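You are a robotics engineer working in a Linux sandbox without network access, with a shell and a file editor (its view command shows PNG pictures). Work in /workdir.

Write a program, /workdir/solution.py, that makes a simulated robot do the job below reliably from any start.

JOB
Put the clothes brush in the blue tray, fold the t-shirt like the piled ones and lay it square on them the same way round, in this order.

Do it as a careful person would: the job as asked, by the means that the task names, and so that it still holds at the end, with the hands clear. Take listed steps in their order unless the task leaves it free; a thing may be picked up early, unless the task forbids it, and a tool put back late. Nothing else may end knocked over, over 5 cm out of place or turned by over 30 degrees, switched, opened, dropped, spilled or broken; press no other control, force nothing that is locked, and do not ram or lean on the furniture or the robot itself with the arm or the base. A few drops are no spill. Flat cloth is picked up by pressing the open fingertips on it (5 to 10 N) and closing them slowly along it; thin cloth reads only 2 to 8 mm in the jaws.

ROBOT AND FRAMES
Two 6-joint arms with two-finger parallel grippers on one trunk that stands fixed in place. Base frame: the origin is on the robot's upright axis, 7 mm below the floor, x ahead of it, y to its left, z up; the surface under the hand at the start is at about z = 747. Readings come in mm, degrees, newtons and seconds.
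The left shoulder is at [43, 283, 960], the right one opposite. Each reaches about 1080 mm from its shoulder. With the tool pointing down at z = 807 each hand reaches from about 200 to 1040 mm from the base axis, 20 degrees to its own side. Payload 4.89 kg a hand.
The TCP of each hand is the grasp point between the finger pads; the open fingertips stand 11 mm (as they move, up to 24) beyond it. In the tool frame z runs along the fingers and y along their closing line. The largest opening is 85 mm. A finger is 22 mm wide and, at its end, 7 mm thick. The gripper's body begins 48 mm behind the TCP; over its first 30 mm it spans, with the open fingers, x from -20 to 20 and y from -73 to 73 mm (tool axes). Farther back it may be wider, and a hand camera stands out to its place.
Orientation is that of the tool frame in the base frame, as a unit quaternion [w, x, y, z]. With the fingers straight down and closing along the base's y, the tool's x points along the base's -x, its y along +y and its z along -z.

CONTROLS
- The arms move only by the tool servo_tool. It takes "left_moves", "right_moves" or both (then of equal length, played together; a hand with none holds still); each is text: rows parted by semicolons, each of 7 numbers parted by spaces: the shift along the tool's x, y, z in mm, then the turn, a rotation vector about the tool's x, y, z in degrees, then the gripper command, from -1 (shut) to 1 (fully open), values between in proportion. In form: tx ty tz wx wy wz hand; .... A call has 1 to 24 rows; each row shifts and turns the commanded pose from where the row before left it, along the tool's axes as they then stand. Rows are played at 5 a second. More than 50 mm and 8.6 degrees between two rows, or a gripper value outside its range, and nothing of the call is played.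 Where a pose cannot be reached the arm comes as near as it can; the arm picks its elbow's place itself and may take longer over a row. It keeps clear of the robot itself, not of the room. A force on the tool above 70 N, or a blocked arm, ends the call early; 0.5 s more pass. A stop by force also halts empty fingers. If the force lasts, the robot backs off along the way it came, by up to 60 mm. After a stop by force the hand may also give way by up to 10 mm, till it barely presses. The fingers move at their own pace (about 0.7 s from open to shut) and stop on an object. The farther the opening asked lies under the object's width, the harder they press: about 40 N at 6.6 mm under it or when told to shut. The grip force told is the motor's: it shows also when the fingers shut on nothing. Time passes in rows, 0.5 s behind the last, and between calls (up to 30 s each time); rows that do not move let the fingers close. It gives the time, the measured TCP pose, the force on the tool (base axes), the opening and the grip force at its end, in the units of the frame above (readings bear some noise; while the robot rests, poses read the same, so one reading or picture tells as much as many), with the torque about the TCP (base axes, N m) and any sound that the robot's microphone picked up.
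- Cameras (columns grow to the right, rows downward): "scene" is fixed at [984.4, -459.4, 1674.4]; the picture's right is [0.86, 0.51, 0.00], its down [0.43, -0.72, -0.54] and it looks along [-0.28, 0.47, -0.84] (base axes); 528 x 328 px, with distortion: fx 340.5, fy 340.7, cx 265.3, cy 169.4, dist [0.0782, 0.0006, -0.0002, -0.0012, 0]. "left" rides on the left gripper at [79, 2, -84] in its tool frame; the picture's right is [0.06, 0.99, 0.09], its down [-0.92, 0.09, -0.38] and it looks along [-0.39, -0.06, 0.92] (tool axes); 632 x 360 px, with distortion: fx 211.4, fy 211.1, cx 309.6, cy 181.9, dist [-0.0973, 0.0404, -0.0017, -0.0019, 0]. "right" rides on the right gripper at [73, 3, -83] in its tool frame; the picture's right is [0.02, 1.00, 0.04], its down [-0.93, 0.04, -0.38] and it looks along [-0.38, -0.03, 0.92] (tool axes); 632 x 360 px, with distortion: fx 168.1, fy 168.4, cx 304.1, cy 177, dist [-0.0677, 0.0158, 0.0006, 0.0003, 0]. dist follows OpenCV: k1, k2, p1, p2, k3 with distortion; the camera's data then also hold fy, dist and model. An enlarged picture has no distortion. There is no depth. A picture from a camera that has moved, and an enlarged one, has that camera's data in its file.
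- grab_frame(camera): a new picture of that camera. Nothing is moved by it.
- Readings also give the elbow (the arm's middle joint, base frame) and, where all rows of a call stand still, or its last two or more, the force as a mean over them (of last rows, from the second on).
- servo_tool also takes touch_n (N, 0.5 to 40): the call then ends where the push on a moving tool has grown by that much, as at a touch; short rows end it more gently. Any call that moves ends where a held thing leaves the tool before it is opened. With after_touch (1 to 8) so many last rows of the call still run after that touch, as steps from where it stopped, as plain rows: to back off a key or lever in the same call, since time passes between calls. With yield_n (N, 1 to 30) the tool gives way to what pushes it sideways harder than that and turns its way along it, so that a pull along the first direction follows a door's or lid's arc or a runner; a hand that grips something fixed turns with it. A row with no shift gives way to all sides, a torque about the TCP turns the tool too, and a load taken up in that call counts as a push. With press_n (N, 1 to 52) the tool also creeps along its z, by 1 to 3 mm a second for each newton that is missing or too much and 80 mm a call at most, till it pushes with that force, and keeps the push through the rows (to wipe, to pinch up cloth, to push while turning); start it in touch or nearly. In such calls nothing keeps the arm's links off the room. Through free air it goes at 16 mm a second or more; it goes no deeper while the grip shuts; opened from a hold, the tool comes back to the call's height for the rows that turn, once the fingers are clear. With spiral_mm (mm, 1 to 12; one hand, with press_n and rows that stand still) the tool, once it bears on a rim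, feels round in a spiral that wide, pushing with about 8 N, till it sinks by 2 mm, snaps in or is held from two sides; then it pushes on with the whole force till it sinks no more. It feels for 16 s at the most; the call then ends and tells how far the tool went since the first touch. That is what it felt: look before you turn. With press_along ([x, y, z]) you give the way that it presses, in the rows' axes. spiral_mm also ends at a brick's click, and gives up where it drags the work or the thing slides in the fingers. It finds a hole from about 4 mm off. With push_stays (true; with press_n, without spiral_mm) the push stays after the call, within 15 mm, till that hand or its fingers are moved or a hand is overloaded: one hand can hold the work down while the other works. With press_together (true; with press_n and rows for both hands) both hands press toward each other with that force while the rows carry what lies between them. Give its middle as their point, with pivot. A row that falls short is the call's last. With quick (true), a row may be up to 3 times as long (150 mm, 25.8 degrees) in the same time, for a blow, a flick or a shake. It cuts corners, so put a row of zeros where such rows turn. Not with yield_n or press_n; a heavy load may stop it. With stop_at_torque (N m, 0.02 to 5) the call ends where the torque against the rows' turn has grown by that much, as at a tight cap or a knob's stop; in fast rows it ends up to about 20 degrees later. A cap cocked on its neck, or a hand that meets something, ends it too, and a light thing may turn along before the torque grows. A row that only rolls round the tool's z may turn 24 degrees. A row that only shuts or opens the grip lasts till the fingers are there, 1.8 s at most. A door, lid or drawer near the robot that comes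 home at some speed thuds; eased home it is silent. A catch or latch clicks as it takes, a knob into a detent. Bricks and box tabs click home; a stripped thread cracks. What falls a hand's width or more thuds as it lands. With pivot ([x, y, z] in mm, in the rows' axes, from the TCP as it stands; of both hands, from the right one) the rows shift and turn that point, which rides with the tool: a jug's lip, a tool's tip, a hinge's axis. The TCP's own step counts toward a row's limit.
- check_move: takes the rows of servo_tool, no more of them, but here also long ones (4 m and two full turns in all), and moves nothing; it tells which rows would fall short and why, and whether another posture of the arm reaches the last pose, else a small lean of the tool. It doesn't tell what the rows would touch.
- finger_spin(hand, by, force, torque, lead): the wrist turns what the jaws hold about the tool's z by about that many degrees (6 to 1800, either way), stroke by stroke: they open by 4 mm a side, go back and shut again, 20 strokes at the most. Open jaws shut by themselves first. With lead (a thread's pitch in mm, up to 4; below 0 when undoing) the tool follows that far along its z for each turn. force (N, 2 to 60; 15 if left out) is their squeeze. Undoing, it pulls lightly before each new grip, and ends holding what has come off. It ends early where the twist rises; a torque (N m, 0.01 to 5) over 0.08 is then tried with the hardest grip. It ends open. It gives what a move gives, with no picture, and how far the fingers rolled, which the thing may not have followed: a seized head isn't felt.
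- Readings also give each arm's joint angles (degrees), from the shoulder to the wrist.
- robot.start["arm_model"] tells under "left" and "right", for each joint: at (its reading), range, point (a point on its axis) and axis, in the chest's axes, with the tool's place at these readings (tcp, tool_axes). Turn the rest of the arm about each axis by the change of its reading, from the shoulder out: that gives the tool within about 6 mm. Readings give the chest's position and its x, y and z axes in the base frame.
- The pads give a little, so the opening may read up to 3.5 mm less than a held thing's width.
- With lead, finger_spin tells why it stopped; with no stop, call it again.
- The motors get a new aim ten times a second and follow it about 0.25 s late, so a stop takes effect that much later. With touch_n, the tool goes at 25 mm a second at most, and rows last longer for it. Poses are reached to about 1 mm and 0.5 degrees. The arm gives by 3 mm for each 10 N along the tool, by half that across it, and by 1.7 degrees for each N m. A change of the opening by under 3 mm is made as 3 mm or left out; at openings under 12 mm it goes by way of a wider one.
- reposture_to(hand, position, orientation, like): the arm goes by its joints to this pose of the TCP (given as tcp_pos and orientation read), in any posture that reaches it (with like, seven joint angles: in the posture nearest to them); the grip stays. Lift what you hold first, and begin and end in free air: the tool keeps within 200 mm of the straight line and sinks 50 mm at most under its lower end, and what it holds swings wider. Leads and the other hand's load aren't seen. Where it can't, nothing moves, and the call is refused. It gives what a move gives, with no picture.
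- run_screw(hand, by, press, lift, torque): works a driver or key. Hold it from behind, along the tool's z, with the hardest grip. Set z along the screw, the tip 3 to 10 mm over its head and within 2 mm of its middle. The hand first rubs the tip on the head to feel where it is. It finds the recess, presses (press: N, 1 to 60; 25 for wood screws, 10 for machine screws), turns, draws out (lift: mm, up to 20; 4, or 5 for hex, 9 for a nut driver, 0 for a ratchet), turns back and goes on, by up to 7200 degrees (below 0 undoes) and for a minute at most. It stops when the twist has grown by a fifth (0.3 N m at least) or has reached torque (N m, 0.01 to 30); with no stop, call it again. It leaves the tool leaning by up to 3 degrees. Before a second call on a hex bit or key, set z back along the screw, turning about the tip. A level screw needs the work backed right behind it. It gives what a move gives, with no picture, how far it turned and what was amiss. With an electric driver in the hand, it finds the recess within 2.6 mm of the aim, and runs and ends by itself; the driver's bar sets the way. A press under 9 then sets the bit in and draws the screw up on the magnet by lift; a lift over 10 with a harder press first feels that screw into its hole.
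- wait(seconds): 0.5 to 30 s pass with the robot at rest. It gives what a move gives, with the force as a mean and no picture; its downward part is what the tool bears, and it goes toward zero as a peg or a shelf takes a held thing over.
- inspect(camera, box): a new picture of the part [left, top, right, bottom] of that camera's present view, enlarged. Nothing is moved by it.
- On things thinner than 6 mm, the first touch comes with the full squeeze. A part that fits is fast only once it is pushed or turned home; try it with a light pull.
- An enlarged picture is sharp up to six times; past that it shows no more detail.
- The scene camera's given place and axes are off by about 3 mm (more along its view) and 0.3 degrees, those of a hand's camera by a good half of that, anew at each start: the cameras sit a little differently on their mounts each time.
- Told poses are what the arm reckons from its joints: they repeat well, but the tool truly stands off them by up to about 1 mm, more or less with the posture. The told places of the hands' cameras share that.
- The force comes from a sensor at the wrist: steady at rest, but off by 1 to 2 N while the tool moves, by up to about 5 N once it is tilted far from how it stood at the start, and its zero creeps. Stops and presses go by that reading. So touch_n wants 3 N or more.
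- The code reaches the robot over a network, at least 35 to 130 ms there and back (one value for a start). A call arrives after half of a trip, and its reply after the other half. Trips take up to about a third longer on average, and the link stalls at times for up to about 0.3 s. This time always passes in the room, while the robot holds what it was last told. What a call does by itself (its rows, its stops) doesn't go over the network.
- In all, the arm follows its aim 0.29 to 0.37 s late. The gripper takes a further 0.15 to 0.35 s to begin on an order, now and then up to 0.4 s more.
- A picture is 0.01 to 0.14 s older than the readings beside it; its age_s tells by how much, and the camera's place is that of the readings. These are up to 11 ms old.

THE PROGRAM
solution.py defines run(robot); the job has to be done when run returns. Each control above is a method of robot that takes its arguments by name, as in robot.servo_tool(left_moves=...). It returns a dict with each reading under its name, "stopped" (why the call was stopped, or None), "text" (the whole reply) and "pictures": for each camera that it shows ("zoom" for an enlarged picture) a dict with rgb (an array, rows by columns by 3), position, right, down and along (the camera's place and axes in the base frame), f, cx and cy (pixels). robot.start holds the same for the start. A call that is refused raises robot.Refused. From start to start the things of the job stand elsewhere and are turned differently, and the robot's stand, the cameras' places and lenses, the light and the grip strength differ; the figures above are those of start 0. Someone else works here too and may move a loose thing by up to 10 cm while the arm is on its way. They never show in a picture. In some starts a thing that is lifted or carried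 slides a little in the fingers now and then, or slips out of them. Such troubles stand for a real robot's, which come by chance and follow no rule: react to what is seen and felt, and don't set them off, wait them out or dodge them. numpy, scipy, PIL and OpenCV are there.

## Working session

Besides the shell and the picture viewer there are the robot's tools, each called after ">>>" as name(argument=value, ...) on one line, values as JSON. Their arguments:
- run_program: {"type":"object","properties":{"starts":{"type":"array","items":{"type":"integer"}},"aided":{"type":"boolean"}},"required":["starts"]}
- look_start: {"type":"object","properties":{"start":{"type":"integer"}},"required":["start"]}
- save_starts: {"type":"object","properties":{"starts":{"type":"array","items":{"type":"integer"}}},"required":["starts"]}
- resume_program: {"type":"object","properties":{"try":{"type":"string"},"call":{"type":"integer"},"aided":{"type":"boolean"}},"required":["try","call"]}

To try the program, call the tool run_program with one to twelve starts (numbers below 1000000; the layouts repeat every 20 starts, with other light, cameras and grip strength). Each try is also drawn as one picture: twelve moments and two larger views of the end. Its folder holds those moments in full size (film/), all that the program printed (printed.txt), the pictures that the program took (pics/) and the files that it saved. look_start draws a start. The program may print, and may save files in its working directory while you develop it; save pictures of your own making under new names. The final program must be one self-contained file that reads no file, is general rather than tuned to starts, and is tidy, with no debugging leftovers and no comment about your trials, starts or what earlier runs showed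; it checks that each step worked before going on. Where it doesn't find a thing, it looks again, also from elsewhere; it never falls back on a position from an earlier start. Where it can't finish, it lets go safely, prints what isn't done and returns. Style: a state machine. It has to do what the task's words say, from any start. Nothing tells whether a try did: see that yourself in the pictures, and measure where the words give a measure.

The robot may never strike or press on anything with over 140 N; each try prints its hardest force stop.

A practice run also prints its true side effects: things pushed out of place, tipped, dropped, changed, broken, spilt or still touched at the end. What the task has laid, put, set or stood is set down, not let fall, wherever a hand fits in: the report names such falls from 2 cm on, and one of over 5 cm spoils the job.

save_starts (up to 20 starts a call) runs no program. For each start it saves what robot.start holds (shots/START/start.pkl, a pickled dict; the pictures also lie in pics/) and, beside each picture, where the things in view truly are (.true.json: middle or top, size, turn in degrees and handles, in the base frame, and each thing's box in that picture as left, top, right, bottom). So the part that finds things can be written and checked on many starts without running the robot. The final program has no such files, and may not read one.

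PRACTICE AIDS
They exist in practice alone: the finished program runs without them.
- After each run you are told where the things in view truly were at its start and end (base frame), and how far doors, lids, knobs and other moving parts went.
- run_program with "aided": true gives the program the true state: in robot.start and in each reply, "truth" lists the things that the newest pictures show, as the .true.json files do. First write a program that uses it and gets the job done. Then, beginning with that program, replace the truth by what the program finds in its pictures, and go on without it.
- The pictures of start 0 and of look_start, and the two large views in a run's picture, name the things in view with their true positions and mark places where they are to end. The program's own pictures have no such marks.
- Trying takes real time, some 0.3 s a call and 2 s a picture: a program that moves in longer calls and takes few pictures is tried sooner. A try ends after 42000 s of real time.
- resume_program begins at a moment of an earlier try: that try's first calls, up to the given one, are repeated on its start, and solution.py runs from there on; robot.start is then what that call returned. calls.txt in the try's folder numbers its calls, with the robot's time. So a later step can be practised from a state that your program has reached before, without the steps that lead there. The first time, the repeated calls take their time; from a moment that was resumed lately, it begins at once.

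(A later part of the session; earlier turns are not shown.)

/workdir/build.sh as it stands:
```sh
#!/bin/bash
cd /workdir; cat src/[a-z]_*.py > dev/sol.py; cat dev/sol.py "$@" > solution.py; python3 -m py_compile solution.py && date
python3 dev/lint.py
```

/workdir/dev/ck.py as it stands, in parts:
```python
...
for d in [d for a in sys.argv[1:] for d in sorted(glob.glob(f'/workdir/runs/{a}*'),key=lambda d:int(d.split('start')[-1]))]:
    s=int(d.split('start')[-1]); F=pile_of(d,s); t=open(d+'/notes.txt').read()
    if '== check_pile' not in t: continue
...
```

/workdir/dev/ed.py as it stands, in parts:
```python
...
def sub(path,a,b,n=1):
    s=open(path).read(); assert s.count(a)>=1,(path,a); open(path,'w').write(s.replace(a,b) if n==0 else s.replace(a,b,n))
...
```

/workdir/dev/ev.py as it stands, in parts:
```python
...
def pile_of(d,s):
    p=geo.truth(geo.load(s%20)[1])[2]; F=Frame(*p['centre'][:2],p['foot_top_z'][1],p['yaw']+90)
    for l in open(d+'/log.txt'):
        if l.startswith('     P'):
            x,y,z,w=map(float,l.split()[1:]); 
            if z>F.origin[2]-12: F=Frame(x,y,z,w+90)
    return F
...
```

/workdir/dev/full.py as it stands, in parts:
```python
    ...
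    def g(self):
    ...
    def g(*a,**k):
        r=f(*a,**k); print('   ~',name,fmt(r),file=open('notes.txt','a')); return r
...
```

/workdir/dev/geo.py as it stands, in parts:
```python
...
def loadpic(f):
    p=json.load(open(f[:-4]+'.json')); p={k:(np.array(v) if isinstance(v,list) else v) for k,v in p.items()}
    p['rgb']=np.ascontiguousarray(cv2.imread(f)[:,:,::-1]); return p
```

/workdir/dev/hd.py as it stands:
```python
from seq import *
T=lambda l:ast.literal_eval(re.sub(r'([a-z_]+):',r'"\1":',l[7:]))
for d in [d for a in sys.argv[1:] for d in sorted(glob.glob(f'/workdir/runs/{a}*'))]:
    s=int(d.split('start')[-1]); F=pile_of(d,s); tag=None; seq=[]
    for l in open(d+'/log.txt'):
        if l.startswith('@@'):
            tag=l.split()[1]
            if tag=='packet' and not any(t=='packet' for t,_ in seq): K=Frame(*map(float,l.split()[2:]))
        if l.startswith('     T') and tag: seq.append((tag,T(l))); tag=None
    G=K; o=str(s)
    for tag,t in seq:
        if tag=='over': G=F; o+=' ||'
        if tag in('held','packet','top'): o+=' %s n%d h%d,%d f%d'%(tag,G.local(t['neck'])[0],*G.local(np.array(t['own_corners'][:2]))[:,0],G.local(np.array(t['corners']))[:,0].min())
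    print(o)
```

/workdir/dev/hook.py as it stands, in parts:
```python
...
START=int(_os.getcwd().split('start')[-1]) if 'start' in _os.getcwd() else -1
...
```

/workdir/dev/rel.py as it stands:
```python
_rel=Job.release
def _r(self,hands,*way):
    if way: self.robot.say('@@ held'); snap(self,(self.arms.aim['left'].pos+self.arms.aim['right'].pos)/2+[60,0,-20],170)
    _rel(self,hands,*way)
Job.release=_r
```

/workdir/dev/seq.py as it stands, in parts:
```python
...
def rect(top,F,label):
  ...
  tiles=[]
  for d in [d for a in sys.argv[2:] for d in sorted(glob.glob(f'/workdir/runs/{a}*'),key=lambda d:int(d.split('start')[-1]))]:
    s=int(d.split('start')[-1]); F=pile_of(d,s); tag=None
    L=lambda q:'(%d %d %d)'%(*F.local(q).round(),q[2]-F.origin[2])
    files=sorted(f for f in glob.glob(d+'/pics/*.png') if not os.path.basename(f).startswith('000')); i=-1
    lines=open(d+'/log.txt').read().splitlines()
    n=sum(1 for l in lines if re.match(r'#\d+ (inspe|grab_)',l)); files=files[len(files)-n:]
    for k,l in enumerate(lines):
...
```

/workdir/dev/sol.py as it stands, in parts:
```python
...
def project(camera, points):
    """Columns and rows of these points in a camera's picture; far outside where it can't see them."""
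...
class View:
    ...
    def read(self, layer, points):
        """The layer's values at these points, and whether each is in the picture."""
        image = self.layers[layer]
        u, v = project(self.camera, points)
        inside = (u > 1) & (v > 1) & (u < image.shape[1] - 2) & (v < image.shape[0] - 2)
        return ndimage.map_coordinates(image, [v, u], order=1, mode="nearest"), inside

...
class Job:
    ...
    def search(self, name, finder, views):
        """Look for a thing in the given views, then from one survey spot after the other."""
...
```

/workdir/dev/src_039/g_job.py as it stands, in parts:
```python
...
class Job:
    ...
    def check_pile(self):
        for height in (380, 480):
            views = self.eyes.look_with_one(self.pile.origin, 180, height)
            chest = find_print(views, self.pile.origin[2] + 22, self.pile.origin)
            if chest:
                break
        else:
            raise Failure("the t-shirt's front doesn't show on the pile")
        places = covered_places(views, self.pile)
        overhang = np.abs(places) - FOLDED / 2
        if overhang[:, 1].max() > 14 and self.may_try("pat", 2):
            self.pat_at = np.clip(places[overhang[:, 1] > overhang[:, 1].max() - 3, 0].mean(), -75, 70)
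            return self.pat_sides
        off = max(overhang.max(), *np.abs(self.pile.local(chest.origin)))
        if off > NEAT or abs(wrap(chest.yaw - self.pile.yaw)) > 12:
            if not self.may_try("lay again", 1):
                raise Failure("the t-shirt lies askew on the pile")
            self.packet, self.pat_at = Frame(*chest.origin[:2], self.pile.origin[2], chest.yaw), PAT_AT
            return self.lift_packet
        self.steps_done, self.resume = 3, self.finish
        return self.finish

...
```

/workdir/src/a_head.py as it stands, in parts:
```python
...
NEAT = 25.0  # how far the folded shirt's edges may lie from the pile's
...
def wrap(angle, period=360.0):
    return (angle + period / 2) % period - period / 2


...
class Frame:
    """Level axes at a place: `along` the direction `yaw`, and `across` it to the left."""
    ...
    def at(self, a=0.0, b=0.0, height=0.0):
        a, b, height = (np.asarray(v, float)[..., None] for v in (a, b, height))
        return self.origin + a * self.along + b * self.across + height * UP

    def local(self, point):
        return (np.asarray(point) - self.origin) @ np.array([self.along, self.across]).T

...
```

View /workdir/dev/sheet.png

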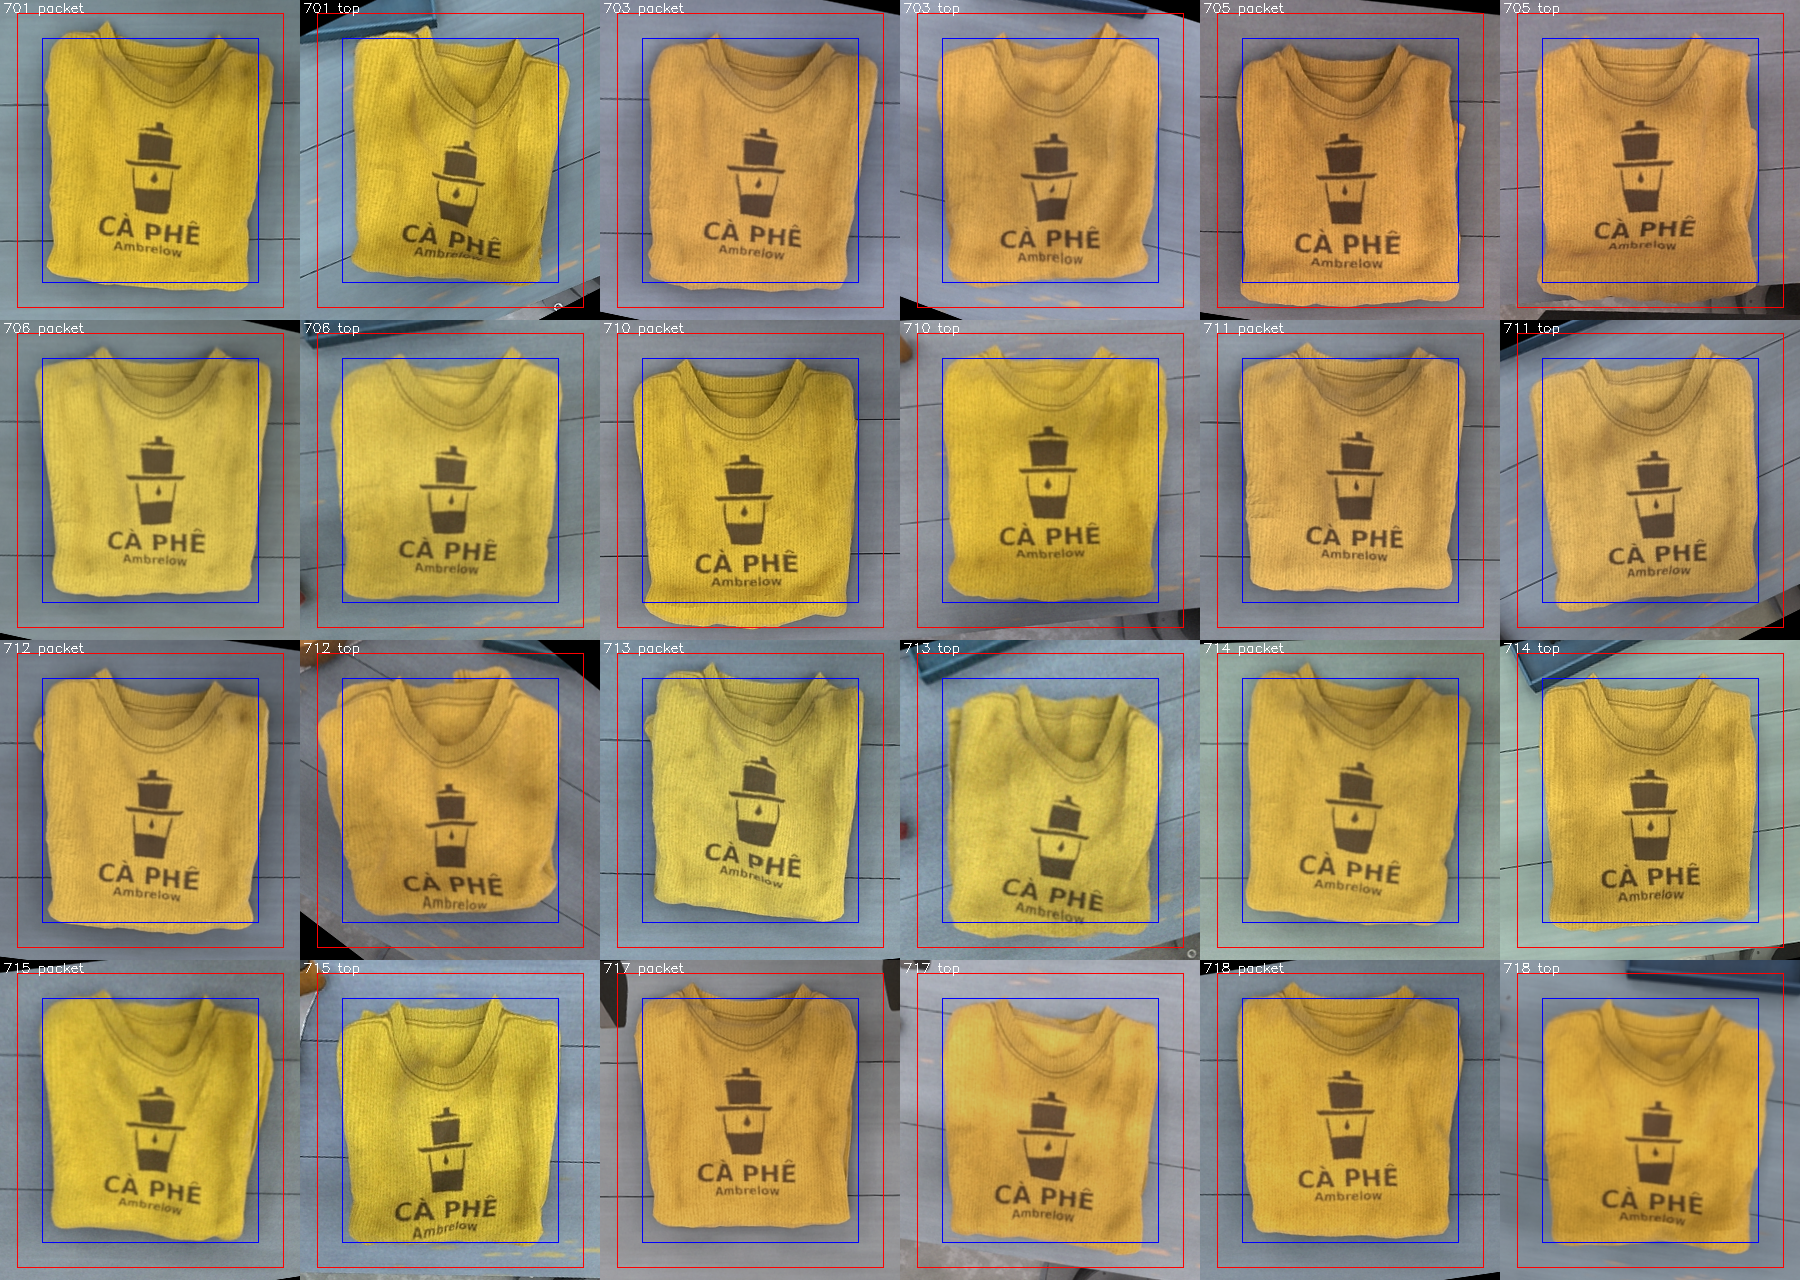

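```bash
cd /workdir/dev && cat > yw.py <<'E'
# turn of the print and of the four edges, on the table and on the pile (first lay)
from seq import *
from scipy import ndimage
import io,contextlib
def edges(p,F,h):
    A,B=np.meshgrid(np.arange(170,-170,-1.),np.arange(170,-170,-1.),indexing='ij')
    u,v=geo.project(p,F.at(A,B,h)); im=cv2.remap(p['rgb'],u.astype('f4'),v.astype('f4'),1)
    lg=np.log(cv2.GaussianBlur(im.astype('f4'),(0,0),1)+6); g=lg[...,1]-lg[...,2]
    m=g>(np.median(g[100:220,80:260])+np.percentile(g[:,20:26],30))/2
    m=ndimage.binary_opening(ndimage.binary_fill_holes(m),iterations=2); lab,n=ndimage.label(m); m=lab==lab[170,170]
    aa=np.arange(-90,81,5); mid=[B[170-a][m[170-a]].mean() for a in aa]
    bb=np.arange(-75,76,5); fo=[A[:,170-b][m[:,170-b]].min() for b in bb]
    c=int(mid[-1]); b2=np.r_[-88:-70:3,71:89:3]+c; sh=[A[:,170-b][m[:,170-b]].max() for b in b2]
    return np.degrees([np.polyfit(aa,mid,1)[0],-np.polyfit(bb,fo,1)[0],-np.polyfit(b2,sh,1)[0]]),np.mean(mid)
rows=[];tiles=[]
for d in [d for a in sys.argv[1:] for d in sorted(glob.glob(f'/workdir/runs/{a}*'))]:
    s=int(d.split('start')[-1]); F=pile_of(d,s); tag=None; got=[]
    files=sorted(f for f in glob.glob(d+'/pics/*.png') if not os.path.basename(f).startswith('000')); i=-1
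    for l in open(d+'/log.txt'):
        if l.startswith('@@'):
            tag=l.split()[1]
            if tag=='packet': K0=Frame(*map(float,l.split()[2:]))
        if re.match(r'#\d+ (inspe|grab_)',l):
            i+=1
            if tag: got.append((tag,files[i]))
            tag=None
    N=open(d+'/notes.txt').read(); fr=lambda t:Frame(*map(float,t.split()))
    try:
        c0=fr(re.search(r'== examine_packet\s+~ find_print \((.*?)\)',N)[1]); K=fr(re.search(r'find_packet \((.*?)\)',N)[1]); c1=fr(re.search(r'== check_pile\s+~ find_print \((.*?)\)',N)[1])
    except Exception: continue
    pk=[f for t,f in got if t=='packet'][0]; tops=[f for t,f in got if t=='top']
    e0,_=edges(geo.loadpic(pk),K,20); e1,b1=edges(geo.loadpic(tops[1]),F,20)
    r=[wrap(K.yaw-K0.yaw) if 0 else K.yaw-K0.yaw,c0.yaw-K.yaw,*e0,c1.yaw-F.yaw,*e1,b1,K.local(c0.origin)[0],F.local(c1.origin)[0]]; rows.append(r)
    print(s,'K%+5.1f | print%+5.1f mid%+5.1f fold%+5.1f sh%+5.1f | print%+5.1f mid%+5.1f fold%+5.1f sh%+5.1f b%+3.0f | chest %+3.0f %+3.0f'%tuple(r))
    if s in(712,713,701):
        with contextlib.redirect_stdout(io.StringIO()): tiles+=[rect(geo.loadpic(f),F,f'{s} {k}') for k,f in enumerate(tops[:2])]
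R=np.array(rows); np.set_printoptions(precision=1,suppress=True,linewidth=150); print(R.mean(0)); print(R.std(0)); np.set_printoptions(precision=2); print(np.corrcoef(R.T)[:5,5:10])
cv2.imwrite('sheet.png',np.hstack(tiles)[:,:,::-1])
E
python3 yw.py 038 040
```

```text
660 K -2.2 | print -3.1 mid +0.2 fold -0.7 sh -2.9 | print -6.2 mid -1.4 fold -3.0 sh -2.4 b -2 | chest +13  +0
661 K +0.8 | print +3.2 mid +0.0 fold -0.6 sh -3.6 | print -9.3 mid -1.7 fold +1.5 sh -1.6 b -3 | chest +10 -22
663 K -0.1 | print +1.9 mid +0.3 fold +2.0 sh +0.6 | print -1.8 mid -0.2 fold +3.9 sh -1.7 b -1 | chest +18  -6
664 K -0.1 | print -3.7 mid +1.1 fold -3.3 sh -1.8 | print -5.8 mid -1.9 fold -2.7 sh -5.7 b -4 | chest +16  -6
665 K +0.7 | print -0.5 mid +0.1 fold -0.2 sh -3.6 | print -0.8 mid -0.0 fold +0.4 sh -3.2 b -3 | chest +15  -4
667 K +0.2 | print -2.1 mid +0.5 fold +4.0 sh +3.4 | print -1.7 mid +1.0 fold +2.7 sh +3.7 b +3 | chest +12  +6
668 K -0.5 | print -0.7 mid +0.2 fold +0.1 sh +3.6 | print -2.1 mid -1.0 fold -0.4 sh -2.1 b +4 | chest +10  +1
669 K +1.5 | print -0.7 mid +0.2 fold +0.4 sh -0.5 | print -5.7 mid -1.0 fold -0.7 sh -2.3 b +2 | chest +19 +11
671 K +3.4 | print +0.1 mid +0.5 fold +4.3 sh +0.4 | print +0.0 mid +1.3 fold +2.0 sh +0.9 b +1 | chest +18  -1
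673 K -2.2 | print -1.2 mid +0.4 fold +0.1 sh -1.6 | print -1.2 mid -0.3 fold +1.8 sh -0.6 b -6 | chest +22  -1
676 K +1.3 | print -2.2 mid +0.0 fold -0.1 sh -1.6 | print -3.2 mid -1.1 fold -1.8 sh -1.0 b -3 | chest +17 +14
679 K -1.5 | print +1.5 mid -0.1 fold +1.5 sh -3.9 | print +1.3 mid -0.9 fold -0.8 sh -1.6 b -9 | chest +18 +11
701 K -3.6 | print -1.2 mid +0.0 fold -1.1 sh -3.3 | print -6.7 mid -4.5 fold -4.9 sh -8.4 b -5 | chest +15  -1
703 K -5.1 | print +0.4 mid +0.2 fold +3.6 sh +1.4 | print -0.5 mid -0.7 fold +4.2 sh +1.9 b +2 | chest +14  +5
705 K +2.1 | print -0.6 mid -0.2 fold -0.2 sh -1.4 | print +2.3 mid +2.3 fold -0.5 sh -0.2 b +4 | chest +22 +15
706 K +0.3 | print -1.3 mid +0.2 fold +1.3 sh -0.1 | print -2.2 mid +0.0 fold +1.2 sh +1.0 b +4 | chest +11 +13
710 K +1.9 | print -0.6 mid -0.6 fold +1.5 sh -1.5 | print +0.5 mid -1.0 fold +0.3 sh -1.4 b -3 | chest +21 +28
711 K -1.1 | print -0.9 mid -0.2 fold +2.1 sh +2.0 | print +3.5 mid +4.5 fold +6.9 sh +5.7 b +1 | chest +12  +8
712 K -1.3 | print -3.8 mid +0.7 fold -0.9 sh -3.8 | print-12.7 mid -1.7 fold -6.5 sh -3.0 b -2 | chest +14  -2
713 K -2.6 | print -2.5 mid +0.2 fold -4.5 sh -3.2 | print -9.7 mid -2.0 fold +1.1 sh -1.1 b -2 | chest +10 -15
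714 K -4.5 | print -0.7 mid +0.3 fold -1.0 sh -3.3 | print +1.4 mid +1.9 fold +5.0 sh -1.7 b +1 | chest +11  +7
715 K -2.6 | print -2.2 mid +0.2 fold -3.2 sh -2.0 | print +2.3 mid +0.0 fold -0.3 sh -1.8 b +1 | chest  +3  -7
717 K +1.8 | print +0.1 mid +0.0 fold -1.0 sh -1.5 | print -3.4 mid -1.4 fold -7.9 sh -5.0 b +2 | chest +13  +7
718 K -0.2 | print +1.3 mid -0.2 fold -1.1 sh -1.9 | print -3.4 mid -3.0 fold -1.7 sh -4.4 b -4 | chest +18  -0
[-0.6 -0.8  0.2  0.1 -1.3 -2.7 -0.5 -0.  -1.5 -0.9 14.6  2.6]
[ 2.1  1.7  0.3  2.1  2.2  4.   1.8  3.4  2.9  3.5  4.5 10.3]
[[ 0.05  0.15 -0.18  0.06  0.19]
 [ 0.26  0.03  0.31  0.06 -0.09]
 [-0.35 -0.05 -0.06 -0.09  0.07]
 [ 0.44  0.44  0.46  0.61  0.27]
 [ 0.38  0.42  0.43  0.59  0.66]]
```

View /workdir/dev/sheet.png

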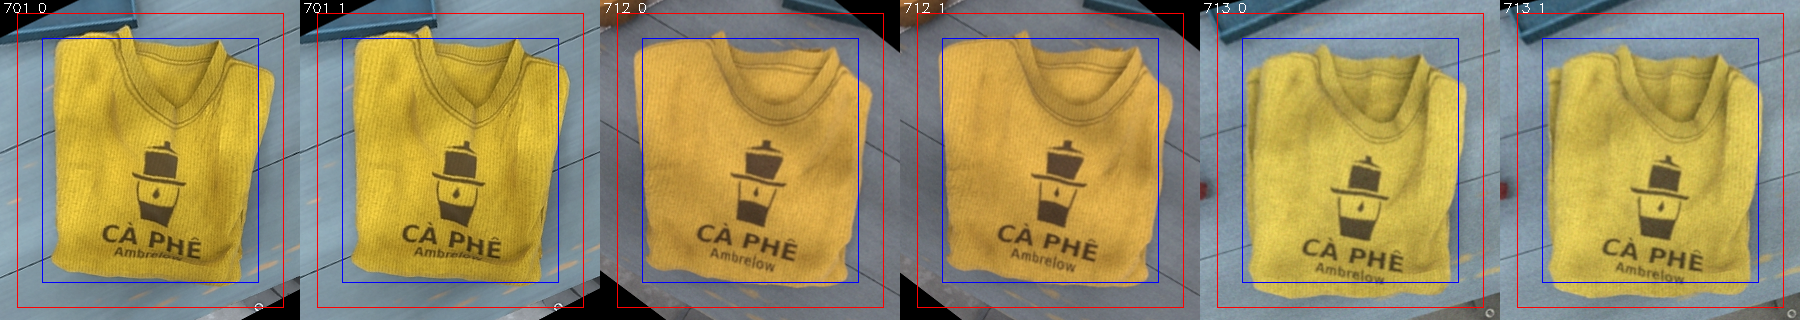

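```bash
cd /workdir/dev && python3 - <<'E'
from ed import *
sub('src/g_job.py','''        off = max(overhang.max(), *np.abs(self.pile.local(chest.origin)))
        if off > NEAT or abs(wrap(chest.yaw - self.pile.yaw)) > 12:
''','''        print_off = max(np.linalg.norm(self.pile.local(chest.origin)), 2 * abs(wrap(chest.yaw - self.pile.yaw)))
        if overhang.max() > NEAT or print_off > 40:
''')
E
cat > var.py <<'E'
TIPPING,TIPPED_HEIGHT=(37.,33.) if START<740 else (47.,42.)
E
cd .. && ./build.sh dev/hook.py dev/full.py dev/rel.py dev/var.py
```

```text
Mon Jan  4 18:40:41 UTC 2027
```

>>> run_program(starts=[721,723,725,730,732,733,741,743,745,750,752,753], aided=true)

```text
start 721: the program ran to its end; ended at 202 s after 137 calls; force stops 0; side effects: none; picture: runs/041_start721/film.png
truly, at the start (base frame, mm): clothes brush middle [291.0, -325.0, 751.0], turned -26.0 degrees; blue tray top [641.0, 346.0, 738.0], turned -107.0 degrees; yellow t-shirt middle [484.0, -92.0, 737.0], its own corners (two of the hem, then the upper outer ends) [[231.0, 101.0, 736.0], [224.0, -263.0, 736.0], [610.0, -361.0, 736.0], [530.0, -5.0, 747.0]], the middle of its top edge [710.0, -89.0, 736.0], 98% lying open; blue tray middle [641.0, 346.0, 746.0], turned -107.0 degrees; folded yellow t-shirt middle [395.0, 313.0, 786.0], turned -114.0 degrees; folded yellow t-shirt middle [394.0, 306.0, 765.0], turned -113.0 degrees; folded yellow t-shirt middle [402.0, 311.0, 744.0], turned -115.0 degrees
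truly, at the end (base frame, mm): clothes brush middle [641.0, 348.0, 756.0], turned -107.0 degrees; blue tray top [641.0, 346.0, 738.0], turned -107.0 degrees; yellow t-shirt middle [389.0, 316.0, 809.0], its own corners (two of the hem, then the upper outer ends) [[512.0, 296.0, 802.0], [468.0, 237.0, 801.0], [421.0, 287.0, 801.0], [425.0, 312.0, 801.0]], the middle of its top edge [502.0, 276.0, 800.0], 26% lying open; red tape gun middle [406.0, 690.0, 763.0], turned -24.0 degrees
truly, parts that move: brown carton right top flap turns from 90 (shut) to 0 (open) degrees: -0 at the start, -0 to -0 on the way, -0 at the end
real 1610

start 723: the program ran to its end; ended at 212 s after 135 calls; force stops 0; side effects: none; picture: runs/041_start723/film.png
truly, at the start (base frame, mm): clothes brush middle [592.0, -329.0, 759.0], turned 4.0 degrees; blue tray top [745.0, 353.0, 745.0], turned -80.0 degrees; yellow t-shirt middle [635.0, -106.0, 744.0], its own corners (two of the hem, then the upper outer ends) [[357.0, 38.0, 743.0], [401.0, -322.0, 744.0], [739.0, -219.0, 772.0], [732.0, 174.0, 743.0]], the middle of its top edge [858.0, -86.0, 743.0], 98% lying open; folded yellow t-shirt middle [501.0, 292.0, 793.0], turned -71.0 degrees; folded yellow t-shirt middle [507.0, 293.0, 772.0], turned -70.0 degrees; folded yellow t-shirt middle [511.0, 300.0, 751.0], turned -72.0 degrees; blue tray middle [745.0, 353.0, 753.0], turned -80.0 degrees; red tape gun middle [495.0, 601.0, 770.0], turned 27.0 degrees
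truly, at the end (base frame, mm): clothes brush middle [744.0, 357.0, 764.0], turned -79.0 degrees; blue tray top [745.0, 353.0, 745.0], turned -80.0 degrees; yellow t-shirt middle [480.0, 286.0, 818.0], its own corners (two of the hem, then the upper outer ends) [[573.0, 359.0, 807.0], [577.0, 266.0, 810.0], [517.0, 286.0, 808.0], [512.0, 304.0, 808.0]], the middle of its top edge [600.0, 320.0, 806.0], 27% lying open; red tape gun middle [495.0, 601.0, 770.0], turned 27.0 degrees
truly, parts that move: brown carton back bottom flap turns from 90 (shut) to 0 (open) degrees: 0 at the start, 0 to 0 on the way, 0 at the end
real 1632

start 725: the program ran to its end; ended at 232 s after 135 calls; force stops 0; side effects: none; picture: runs/041_start725/film.png
truly, at the start (base frame, mm): clothes brush middle [475.0, -207.0, 767.0], turned 19.0 degrees; blue tray top [632.0, 501.0, 754.0], turned -77.0 degrees; yellow t-shirt middle [518.0, 45.0, 752.0], its own corners (two of the hem, then the upper outer ends) [[245.0, 201.0, 751.0], [281.0, -162.0, 752.0], [679.0, -208.0, 751.0], [625.0, 324.0, 757.0]], the middle of its top edge [692.0, 52.0, 771.0], 99% lying open; blue tray middle [632.0, 501.0, 761.0], turned -77.0 degrees; folded yellow t-shirt middle [345.0, 429.0, 801.0], turned -89.0 degrees; folded yellow t-shirt middle [348.0, 420.0, 780.0], turned -88.0 degrees
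truly, at the end (base frame, mm): clothes brush middle [633.0, 502.0, 772.0], turned -77.0 degrees; blue tray top [632.0, 501.0, 754.0], turned -77.0 degrees; yellow t-shirt middle [338.0, 428.0, 829.0], its own corners (two of the hem, then the upper outer ends) [[428.0, 467.0, 818.0], [424.0, 369.0, 820.0], [380.0, 418.0, 826.0], [372.0, 450.0, 825.0]], the middle of its top edge [471.0, 441.0, 808.0], 27% lying open
truly, parts that move: brown carton back wall turns from 90 (shut) to 0 (open) degrees: 178 at the start, 178 to 178 on the way, 178 at the end; brown carton back bottom flap turns from 90 (shut) to 0 (open) degrees: 0 at the start, 0 to 0 on the way, 0 at the end
real 1947

start 730: the program ran to its end; ended at 221 s after 128 calls; force stops 0; side effects: none; picture: runs/041_start730/film.png
truly, at the start (base frame, mm): clothes brush middle [428.0, -295.0, 756.0], turned -27.0 degrees; blue tray top [668.0, 399.0, 743.0], turned -90.0 degrees; yellow t-shirt middle [508.0, -15.0, 742.0], its own corners (two of the hem, then the upper outer ends) [[241.0, 154.0, 740.0], [258.0, -210.0, 741.0], [641.0, -236.0, 756.0], [625.0, 262.0, 741.0]], the middle of its top edge [729.0, -10.0, 740.0], 100% lying open; blue tray middle [668.0, 399.0, 751.0], turned -90.0 degrees; folded yellow t-shirt middle [360.0, 420.0, 791.0], turned -94.0 degrees; folded yellow t-shirt middle [362.0, 409.0, 770.0], turned -93.0 degrees; folded yellow t-shirt middle [368.0, 412.0, 749.0], turned -96.0 degrees
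truly, at the end (base frame, mm): clothes brush middle [667.0, 401.0, 761.0], turned 90.0 degrees; blue tray top [668.0, 399.0, 743.0], turned -90.0 degrees; yellow t-shirt middle [347.0, 419.0, 815.0], its own corners (two of the hem, then the upper outer ends) [[437.0, 456.0, 810.0], [452.0, 359.0, 806.0], [387.0, 416.0, 806.0], [383.0, 435.0, 806.0]], the middle of its top edge [479.0, 404.0, 802.0], 28% lying open; red tape gun middle [459.0, 720.0, 768.0], turned -42.0 degrees
truly, parts that move: brown carton right bottom flap turns from 90 (shut) to 0 (open) degrees: -0 at the start, -0 to -0 on the way, -0 at the end; brown carton right wall turns from 90 (shut) to 0 (open) degrees: 2 at the start, 2 to 2 on the way, 2 at the end; brown carton right top flap turns from 90 (shut) to 0 (open) degrees: -0 at the start, -0 to -0 on the way, -0 at the end; brown carton back top flap turns from 90 (shut) to 0 (open) degrees: 0 at the start, 0 to 0 on the way, 0 at the end; brown carton back wall turns from 90 (shut) to 0 (open) degrees: 178 at the start, 178 to 178 on the way, 178 at the end; brown carton back bottom flap turns from 90 (shut) to 0 (open) degrees: 0 at the start, 0 to 0 on the way, 0 at the end
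real 1866

start 732: the program ran to its end; ended at 209 s after 126 calls; force stops 0; side effects: none; picture: runs/041_start732/film.png
truly, at the start (base frame, mm): clothes brush middle [534.0, -315.0, 754.0], turned 0.0 degrees; blue tray top [759.0, 350.0, 741.0], turned -68.0 degrees; yellow t-shirt middle [638.0, -72.0, 739.0], its own corners (two of the hem, then the upper outer ends) [[362.0, 85.0, 738.0], [397.0, -278.0, 739.0], [790.0, -333.0, 739.0], [738.0, 213.0, 739.0]], the middle of its top edge [861.0, -51.0, 738.0], 100% lying open; folded yellow t-shirt middle [486.0, 350.0, 788.0], turned -54.0 degrees; folded yellow t-shirt middle [493.0, 345.0, 767.0], turned -53.0 degrees; blue tray middle [759.0, 350.0, 748.0], turned -68.0 degrees; folded yellow t-shirt middle [494.0, 354.0, 747.0], turned -56.0 degrees
truly, at the end (base frame, mm): clothes brush middle [764.0, 346.0, 759.0], turned -69.0 degrees; blue tray top [759.0, 350.0, 741.0], turned -68.0 degrees; yellow t-shirt middle [491.0, 346.0, 812.0], its own corners (two of the hem, then the upper outer ends) [[553.0, 435.0, 803.0], [599.0, 364.0, 815.0], [536.0, 361.0, 803.0], [516.0, 388.0, 803.0]], the middle of its top edge [588.0, 416.0, 798.0], 27% lying open
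truly, parts that move: brown carton back wall turns from 90 (shut) to 0 (open) degrees: 178 at the start, 178 to 178 on the way, 178 at the end; brown carton back bottom flap turns from 90 (shut) to 0 (open) degrees: 0 at the start, 0 to 0 on the way, 0 at the end; brown carton back top flap turns from 90 (shut) to 0 (open) degrees: 0 at the start, 0 to 0 on the way, 0 at the end
real 1798

start 733: the program ran to its end; ended at 226 s after 141 calls; force stops 0; side effects: none; picture: runs/041_start733/film.png
truly, at the start (base frame, mm): clothes brush middle [335.0, -276.0, 766.0], turned 7.0 degrees; blue tray top [706.0, 414.0, 753.0], turned -88.0 degrees; yellow t-shirt middle [505.0, -19.0, 752.0], its own corners (two of the hem, then the upper outer ends) [[264.0, 180.0, 751.0], [236.0, -183.0, 751.0], [537.0, -154.0, 772.0], [658.0, 238.0, 751.0]], the middle of its top edge [728.0, -45.0, 751.0], 99% lying open; blue tray middle [706.0, 414.0, 761.0], turned -88.0 degrees; folded yellow t-shirt middle [449.0, 433.0, 801.0], turned -112.0 degrees; folded yellow t-shirt middle [448.0, 420.0, 780.0], turned -110.0 degrees; folded yellow t-shirt middle [455.0, 426.0, 759.0], turned -113.0 degrees
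truly, at the end (base frame, mm): clothes brush middle [709.0, 410.0, 771.0], turned 92.0 degrees; blue tray top [706.0, 414.0, 753.0], turned -88.0 degrees; yellow t-shirt middle [419.0, 441.0, 828.0], its own corners (two of the hem, then the upper outer ends) [[525.0, 450.0, 815.0], [478.0, 343.0, 820.0], [464.0, 427.0, 819.0], [456.0, 445.0, 816.0]], the middle of its top edge [544.0, 397.0, 813.0], 28% lying open
truly, parts that move: brown carton back top flap turns from 90 (shut) to 0 (open) degrees: 0 at the start, 0 to 0 on the way, 0 at the end; brown carton back wall turns from 90 (shut) to 0 (open) degrees: 178 at the start, 178 to 178 on the way, 178 at the end; brown carton back bottom flap turns from 90 (shut) to 0 (open) degrees: 0 at the start, 0 to 0 on the way, 0 at the end
lift_packet: that is out of the arms' reach
Stopped: the t-shirt lies askew on the pile. Not done: lay it square on the pile.
real 1841

start 741: the program ran to its end; ended at 222 s after 136 calls; force stops 0; side effects: none; picture: runs/041_start741/film.png
truly, at the start (base frame, mm): clothes brush middle [291.0, -325.0, 751.0], turned -26.0 degrees; blue tray top [641.0, 346.0, 738.0], turned -107.0 degrees; yellow t-shirt middle [484.0, -92.0, 737.0], its own corners (two of the hem, then the upper outer ends) [[231.0, 101.0, 736.0], [224.0, -263.0, 736.0], [610.0, -361.0, 736.0], [530.0, -5.0, 747.0]], the middle of its top edge [710.0, -89.0, 736.0], 98% lying open; folded yellow t-shirt middle [395.0, 313.0, 786.0], turned -114.0 degrees; folded yellow t-shirt middle [394.0, 306.0, 765.0], turned -113.0 degrees; folded yellow t-shirt middle [402.0, 311.0, 744.0], turned -115.0 degrees; blue tray middle [641.0, 346.0, 746.0], turned -107.0 degrees
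truly, at the end (base frame, mm): clothes brush middle [640.0, 342.0, 756.0], turned -107.0 degrees; blue tray top [641.0, 346.0, 738.0], turned -107.0 degrees; yellow t-shirt middle [385.0, 315.0, 810.0], its own corners (two of the hem, then the upper outer ends) [[507.0, 316.0, 806.0], [451.0, 218.0, 800.0], [418.0, 289.0, 801.0], [417.0, 305.0, 801.0]], the middle of its top edge [494.0, 255.0, 798.0], 28% lying open; red tape gun middle [406.0, 690.0, 763.0], turned -24.0 degrees
real 1688

start 743: the program ran to its end; ended at 216 s after 135 calls; force stops 0; side effects: none; picture: runs/041_start743/film.png
truly, at the start (base frame, mm): clothes brush middle [592.0, -330.0, 759.0], turned 4.0 degrees; blue tray top [745.0, 353.0, 745.0], turned -80.0 degrees; yellow t-shirt middle [635.0, -106.0, 744.0], its own corners (two of the hem, then the upper outer ends) [[357.0, 38.0, 743.0], [401.0, -322.0, 744.0], [739.0, -219.0, 772.0], [732.0, 174.0, 743.0]], the middle of its top edge [858.0, -86.0, 743.0], 98% lying open; folded yellow t-shirt middle [501.0, 292.0, 793.0], turned -71.0 degrees; folded yellow t-shirt middle [507.0, 293.0, 772.0], turned -70.0 degrees; folded yellow t-shirt middle [511.0, 300.0, 751.0], turned -72.0 degrees; blue tray middle [745.0, 353.0, 753.0], turned -80.0 degrees
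truly, at the end (base frame, mm): clothes brush middle [746.0, 347.0, 764.0], turned -80.0 degrees; blue tray top [745.0, 353.0, 745.0], turned -80.0 degrees; yellow t-shirt middle [494.0, 288.0, 817.0], its own corners (two of the hem, then the upper outer ends) [[581.0, 357.0, 810.0], [594.0, 287.0, 810.0], [531.0, 288.0, 808.0], [528.0, 321.0, 808.0]], the middle of its top edge [614.0, 331.0, 804.0], 27% lying open; red tape gun middle [495.0, 601.0, 770.0], turned 27.0 degrees
truly, parts that move: brown carton back wall turns from 90 (shut) to 0 (open) degrees: 178 at the start, 178 to 178 on the way, 178 at the end; brown carton back top flap turns from 90 (shut) to 0 (open) degrees: 0 at the start, 0 to 0 on the way, 0 at the end; brown carton back bottom flap turns from 90 (shut) to 0 (open) degrees: 0 at the start, 0 to 0 on the way, 0 at the end
real 1663

start 745: the program ran to its end; ended at 223 s after 137 calls; force stops 0; side effects: none; picture: runs/041_start745/film.png
truly, at the start (base frame, mm): clothes brush middle [475.0, -207.0, 767.0], turned 19.0 degrees; blue tray top [632.0, 501.0, 754.0], turned -77.0 degrees; yellow t-shirt middle [518.0, 45.0, 752.0], its own corners (two of the hem, then the upper outer ends) [[245.0, 201.0, 751.0], [281.0, -162.0, 752.0], [679.0, -208.0, 751.0], [625.0, 324.0, 757.0]], the middle of its top edge [692.0, 52.0, 771.0], 99% lying open; blue tray middle [632.0, 501.0, 761.0], turned -77.0 degrees; folded yellow t-shirt middle [345.0, 429.0, 801.0], turned -89.0 degrees; folded yellow t-shirt middle [348.0, 420.0, 780.0], turned -88.0 degrees; folded yellow t-shirt middle [353.0, 425.0, 760.0], turned -90.0 degrees
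truly, at the end (base frame, mm): clothes brush middle [632.0, 502.0, 772.0], turned -77.0 degrees; blue tray top [632.0, 501.0, 754.0], turned -77.0 degrees; yellow t-shirt middle [335.0, 429.0, 823.0], its own corners (two of the hem, then the upper outer ends) [[437.0, 467.0, 816.0], [453.0, 382.0, 815.0], [393.0, 423.0, 816.0], [358.0, 438.0, 817.0]], the middle of its top edge [452.0, 457.0, 813.0], 28% lying open
truly, parts that move: brown carton back wall turns from 90 (shut) to 0 (open) degrees: 178 at the start, 178 to 178 on the way, 178 at the end; brown carton back bottom flap turns from 90 (shut) to 0 (open) degrees: 0 at the start, 0 to 0 on the way, 0 at the end
real 1755

start 750: the program ran to its end; ended at 210 s after 127 calls; force stops 0; side effects: none; picture: runs/041_start750/film.png
truly, at the start (base frame, mm): clothes brush middle [428.0, -295.0, 756.0], turned -27.0 degrees; blue tray top [668.0, 399.0, 743.0], turned -90.0 degrees; yellow t-shirt middle [508.0, -15.0, 742.0], its own corners (two of the hem, then the upper outer ends) [[241.0, 154.0, 740.0], [258.0, -210.0, 741.0], [641.0, -236.0, 756.0], [625.0, 262.0, 741.0]], the middle of its top edge [729.0, -10.0, 740.0], 100% lying open; folded yellow t-shirt middle [360.0, 420.0, 791.0], turned -94.0 degrees; blue tray middle [668.0, 399.0, 751.0], turned -90.0 degrees; folded yellow t-shirt middle [362.0, 409.0, 770.0], turned -93.0 degrees; folded yellow t-shirt middle [368.0, 413.0, 749.0], turned -96.0 degrees
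truly, at the end (base frame, mm): clothes brush middle [669.0, 402.0, 761.0], turned 90.0 degrees; blue tray top [668.0, 399.0, 743.0], turned -90.0 degrees; yellow t-shirt middle [347.0, 413.0, 818.0], its own corners (two of the hem, then the upper outer ends) [[447.0, 442.0, 808.0], [418.0, 325.0, 803.0], [385.0, 407.0, 806.0], [393.0, 430.0, 806.0]], the middle of its top edge [482.0, 402.0, 802.0], 28% lying open; red tape gun middle [459.0, 720.0, 768.0], turned -42.0 degrees
truly, parts that move: brown carton back wall turns from 90 (shut) to 0 (open) degrees: 178 at the start, 178 to 178 on the way, 178 at the end; brown carton back bottom flap turns from 90 (shut) to 0 (open) degrees: 0 at the start, 0 to 0 on the way, 0 at the end
real 1772

start 752: the program ran to its end; ended at 197 s after 127 calls; force stops 0; side effects: none; picture: runs/041_start752/film.png
truly, at the start (base frame, mm): clothes brush middle [534.0, -315.0, 754.0], turned 0.0 degrees; blue tray top [759.0, 350.0, 741.0], turned -68.0 degrees; yellow t-shirt middle [638.0, -72.0, 739.0], its own corners (two of the hem, then the upper outer ends) [[362.0, 85.0, 738.0], [397.0, -278.0, 739.0], [790.0, -333.0, 739.0], [738.0, 213.0, 739.0]], the middle of its top edge [861.0, -51.0, 738.0], 100% lying open; folded yellow t-shirt middle [486.0, 350.0, 788.0], turned -54.0 degrees; folded yellow t-shirt middle [493.0, 345.0, 767.0], turned -53.0 degrees; folded yellow t-shirt middle [494.0, 354.0, 747.0], turned -56.0 degrees; blue tray middle [759.0, 350.0, 748.0], turned -68.0 degrees; red tape gun middle [527.0, 616.0, 765.0], turned -21.0 degrees
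truly, at the end (base frame, mm): clothes brush middle [760.0, 350.0, 759.0], turned -68.0 degrees; blue tray top [759.0, 350.0, 741.0], turned -68.0 degrees; yellow t-shirt middle [480.0, 346.0, 811.0], its own corners (two of the hem, then the upper outer ends) [[552.0, 436.0, 806.0], [582.0, 375.0, 806.0], [530.0, 351.0, 804.0], [514.0, 381.0, 803.0]], the middle of its top edge [588.0, 408.0, 800.0], 28% lying open
truly, parts that move: brown carton back wall turns from 90 (shut) to 0 (open) degrees: 178 at the start, 178 to 178 on the way, 178 at the end; brown carton back bottom flap turns from 90 (shut) to 0 (open) degrees: 0 at the start, 0 to 0 on the way, 0 at the end; brown carton back top flap turns from 90 (shut) to 0 (open) degrees: 0 at the start, 0 to 0 on the way, 0 at the end
real 1560

start 753: the program ran to its end; ended at 227 s after 136 calls; force stops 0; side effects: none; picture: runs/041_start753/film.png
truly, at the start (base frame, mm): clothes brush middle [335.0, -276.0, 766.0], turned 7.0 degrees; blue tray top [706.0, 414.0, 753.0], turned -88.0 degrees; yellow t-shirt middle [505.0, -19.0, 752.0], its own corners (two of the hem, then the upper outer ends) [[264.0, 180.0, 751.0], [236.0, -183.0, 751.0], [537.0, -154.0, 772.0], [658.0, 238.0, 751.0]], the middle of its top edge [728.0, -45.0, 751.0], 99% lying open; blue tray middle [706.0, 414.0, 761.0], turned -88.0 degrees; folded yellow t-shirt middle [449.0, 433.0, 801.0], turned -112.0 degrees; folded yellow t-shirt middle [448.0, 420.0, 780.0], turned -110.0 degrees; folded yellow t-shirt middle [455.0, 426.0, 759.0], turned -113.0 degrees
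truly, at the end (base frame, mm): clothes brush middle [704.0, 416.0, 771.0], turned 92.0 degrees; blue tray top [706.0, 414.0, 753.0], turned -88.0 degrees; yellow t-shirt middle [437.0, 438.0, 824.0], its own corners (two of the hem, then the upper outer ends) [[535.0, 428.0, 818.0], [528.0, 358.0, 815.0], [469.0, 416.0, 816.0], [484.0, 439.0, 816.0]], the middle of its top edge [554.0, 392.0, 813.0], 27% lying open
truly, parts that move: brown carton right wall turns from 90 (shut) to 0 (open) degrees: 2 at the start, 2 to 2 on the way, 2 at the end; brown carton back top flap turns from 90 (shut) to 0 (open) degrees: 0 at the start, 0 to 0 on the way, 0 at the end; brown carton back wall turns from 90 (shut) to 0 (open) degrees: 178 at the start, 178 to 178 on the way, 178 at the end; brown carton back bottom flap turns from 90 (shut) to 0 (open) degrees: 0 at the start, 0 to 0 on the way, 0 at the end
real 1799
```

```bash
cd /workdir/dev && python3 vw.py 041; python3 pk.py packet,top 041 | sed -E 's/ hem\([^)]*\)\([^)]*\)//g; s/ w[0-9]+ g[0-9,]+//g'; python3 hd.py 041 | cut -c1-125; cp sheet.png s1.png; python3 yw.py 041 2>/dev/null | head -14; python3 -c "
import cv2; i=cv2.imread('s1.png'); cv2.imwrite('sheet.png',cv2.resize(i,None,fx=.8,fy=.8,interpolation=cv2.INTER_AREA))"
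```

```text
721 6.8,7.2 8.0,8.0 | pk L241(-112..129) W211(-102..109) 196/204/210 | top L240(-121..119) W214(-105..109) 193/202/214
723 6.5,6.8 8.4,8.4 | pk L247(-124..123) W218(-106..112) 198/207/217 | top L255(-140..115) W213(-104..109) 192/209/209
725 6.7,8.0 8.0,7.6 | pk L267(-137..130) W229(-123..106) 199/208/214 | top L259(-126..133) W219(-107..112) 201/208/216
730 7.6,7.6 8.0,8.4 | pk L256(-126..130) W216(-109..107) 190/202/214 | top L256(-132..124) W209(-108..101) 189/200/207
732 8.0,8.4 7.2,7.6 | pk L257(-129..128) W212(-102..110) 192/202/211 | top L250(-116..134) W218(-118..100) 187/199/215
733 8.4,7.2 8.8,8.4 | pk L266(-137..129) W226(-116..110) 202/204/205 | top L267(-155..112) W219(-113..106) 199/212/204
741 7.2,6.8 8.4,8.4 | pk L246(-112..134) W219(-99..120) 190/202/218 | top L251(-129..122) W221(-118..103) 192/211/219
743 9.0,7.0 9.0,8.0 | pk L244(-113..131) W215(-106..109) 190/201/216 | top L246(-124..122) W206(-105..101) 188/198/207
745 6.4,8.0 7.6,7.6 | pk L242(-120..122) W230(-119..111) 190/208/229 | top L249(-129..120) W222(-112..110) 196/214/220
750 7.2,8.0 8.0,8.4 | pk L259(-129..130) W222(-112..110) 197/202/212 | top L251(-125..126) W219(-116..103) 195/206/213
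752 7.6,8.7 8.0,9.1 | pk L241(-109..132) W214(-104..110) 195/202/215 | top L243(-122..121) W212(-106..106) 198/202/210
753 7.2,7.6 7.9,7.9 | pk L249(-110..139) W215(-111..104) 198/202/213 | top L248(-129..119) W208(-105..103) 188/198/207
721 | hang n205 h224,219 | packet a-101 b-97..103 neck(119 11) top40 | hang n190 h206,195 | top a-109 b-100..100 neck(112 9) top43
723 | hang n205 h227,216 | packet a-111 b-98..102 neck(116 2) top48 | hang n187 h194,172 | top a-124 b-101..101 neck(103 -6) top44
725 | hang n210 h221,210 | packet a-117 b-113..95 neck(119 -7) top48 | hang n202 h192,188 | top a-116 b-100..110 neck(126 10) top59
730 | hang n209 h221,219 | packet a-115 b-108..96 neck(121 -9) top47 | hang n199 h187,190 | top a-117 b-107..100 neck(119 -8) top46
732 | hang n210 h220,221 | packet a-113 b-99..105 neck(120 6) top40 | hang n197 h203,201 | top a-109 b-111..101 neck(121 -7) top36
733 | hang n208 h219,220 | packet a-115 b-107..99 neck(118 -6) top54 | hang n202 h183,180 | top a-128 b-98..101 neck(102 2) top57
741 | hang n209 h222,217 | packet a-91 b-96..107 neck(130 5) top39 | hang n195 h200,191 | top a-119 b-111..98 neck(114 -13) top39
743 | hang n209 h218,207 | packet a-100 b-99..104 neck(126 2) top38 | hang n194 h204,185 | top a-115 b-101..99 neck(120 0) top40
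745 | hang n206 h223,219 | packet a-109 b-117..102 neck(111 13) top38 | hang n189 h200,203 | top a-117 b-111..102 neck(107 26) top43
750 | hang n208 h220,222 | packet a-107 b-98..99 neck(124 1) top54 | hang n195 h190,193 | top a-106 b-109..92 neck(123 -9) top66
752 | hang n208 h221,218 | packet a-95 b-101..102 neck(128 -2) top35 | hang n190 h196,184 | top a-115 b-102..100 neck(116 -12) top42
753 | hang n209 h221,216 | packet a-95 b-101..100 neck(131 -1) top42 | hang n195 h183,198 | top a-117 b-103..98 neck(113 1) top42
721 held n122 h106,94 f-88 packet n119 h105,95 f-101 || held n111 h112,97 f-88 top n111 h112,97 f-109 top n111 h112,96 f-109
723 held n125 h94,84 f-90 packet n115 h93,81 f-111 || held n114 h90,63 f-87 top n102 h89,62 f-124 top n102 h89,63 f-124
725 held n131 h100,79 f-85 packet n118 h90,64 f-117 || held n124 h82,74 f-84 top n125 h83,75 f-117 top n126 h83,77 f-116
730 held n132 h95,98 f-89 packet n120 h95,95 f-115 || held n123 h75,96 f-86 top n117 h73,95 f-117 top n118 h73,95 f-117
732 held n133 h96,97 f-89 packet n119 h97,96 f-113 || held n120 h104,98 f-82 top n122 h104,99 f-109 top n121 h104,99 f-109
733 held n130 h79,79 f-97 packet n118 h74,75 f-115 || held n122 h67,67 f-99 top n100 h64,61 f-132 top n101 h64,60 f-128 top n
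741 held n129 h93,104 f-83 packet n129 h93,104 f-91 || held n121 h99,89 f-80 top n114 h101,90 f-119 top n114 h101,89 f-119
743 held n126 h86,94 f-88 packet n126 h87,96 f-100 || held n120 h96,86 f-87 top n118 h97,86 f-115 top n119 h96,86 f-115
745 held n113 h99,84 f-95 packet n110 h100,84 f-109 || held n107 h91,107 f-85 top n107 h91,107 f-118 top n107 h92,107 f-117
750 held n132 h91,86 f-81 packet n123 h90,82 f-107 || held n125 h86,65 f-85 top n122 h85,63 f-106 top n122 h85,64 f-106
752 held n131 h102,99 f-89 packet n128 h103,97 f-95 || held n113 h100,90 f-90 top n115 h102,90 f-115 top n115 h103,91 f-115
753 held n130 h105,110 f-84 packet n130 h106,110 f-95 || held n119 h81,101 f-85 top n111 h81,101 f-117 top n112 h81,101 f-117
721 K +2.0 | print -0.4 mid +0.3 fold -2.4 sh -0.7 | print +2.1 mid +1.6 fold -1.2 sh -0.8 b +1 | chest +12 +10
723 K +1.2 | print -0.6 mid +0.2 fold -1.1 sh -0.1 | print -3.7 mid -1.7 fold -3.3 sh -3.1 b +4 | chest +14  -3
725 K -3.1 | print -0.6 mid -0.5 fold -2.1 sh -1.8 | print +1.9 mid +2.4 fold +2.5 sh -0.6 b -0 | chest +26 +30
730 K -2.0 | print -0.8 mid +0.1 fold +0.8 sh -0.6 | print -1.3 mid -0.3 fold +4.4 sh -1.1 b -4 | chest +19 +12
732 K +0.4 | print +0.2 mid -0.1 fold -0.8 sh -2.0 | print -0.9 mid -0.8 fold +0.1 sh -0.3 b -9 | chest +19 +16
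733 K -1.1 | print -0.9 mid -0.1 fold -0.5 sh -1.3 | print +1.7 mid +2.0 fold +0.2 sh +0.9 b -2 | chest +28  +2
741 K +2.7 | print -2.6 mid +0.2 fold -2.4 sh -2.6 | print -4.9 mid -1.5 fold -4.8 sh -4.0 b -6 | chest +19 +12
743 K -0.2 | print +1.4 mid +0.2 fold -1.0 sh -2.4 | print +0.9 mid +0.4 fold -1.5 sh +1.0 b -3 | chest +16  +9
745 K -0.5 | print +4.8 mid -0.4 fold +9.5 sh -0.6 | print +7.9 mid +0.2 fold +7.5 sh +2.3 b -1 | chest  +5 +10
750 K +0.5 | print +0.3 mid +0.0 fold +2.1 sh -0.6 | print -2.6 mid -2.9 fold +3.4 sh -2.8 b -7 | chest +22 +21
752 K +1.5 | print -1.7 mid +0.1 fold -2.5 sh -2.1 | print -6.0 mid -1.2 fold -2.9 sh +0.4 b +1 | chest +15 +14
753 K -1.5 | print +0.6 mid +0.1 fold +3.2 sh -0.0 | print -1.2 mid -0.6 fold +1.8 sh -3.1 b -1 | chest +21  +4
[-0.  -0.   0.   0.2 -1.2 -0.5 -0.2  0.5 -0.9 -2.2 18.  11.6]
[1.7 1.8 0.2 3.3 0.9 3.6 1.6 3.4 1.9 3.4 5.9 8.2]
```

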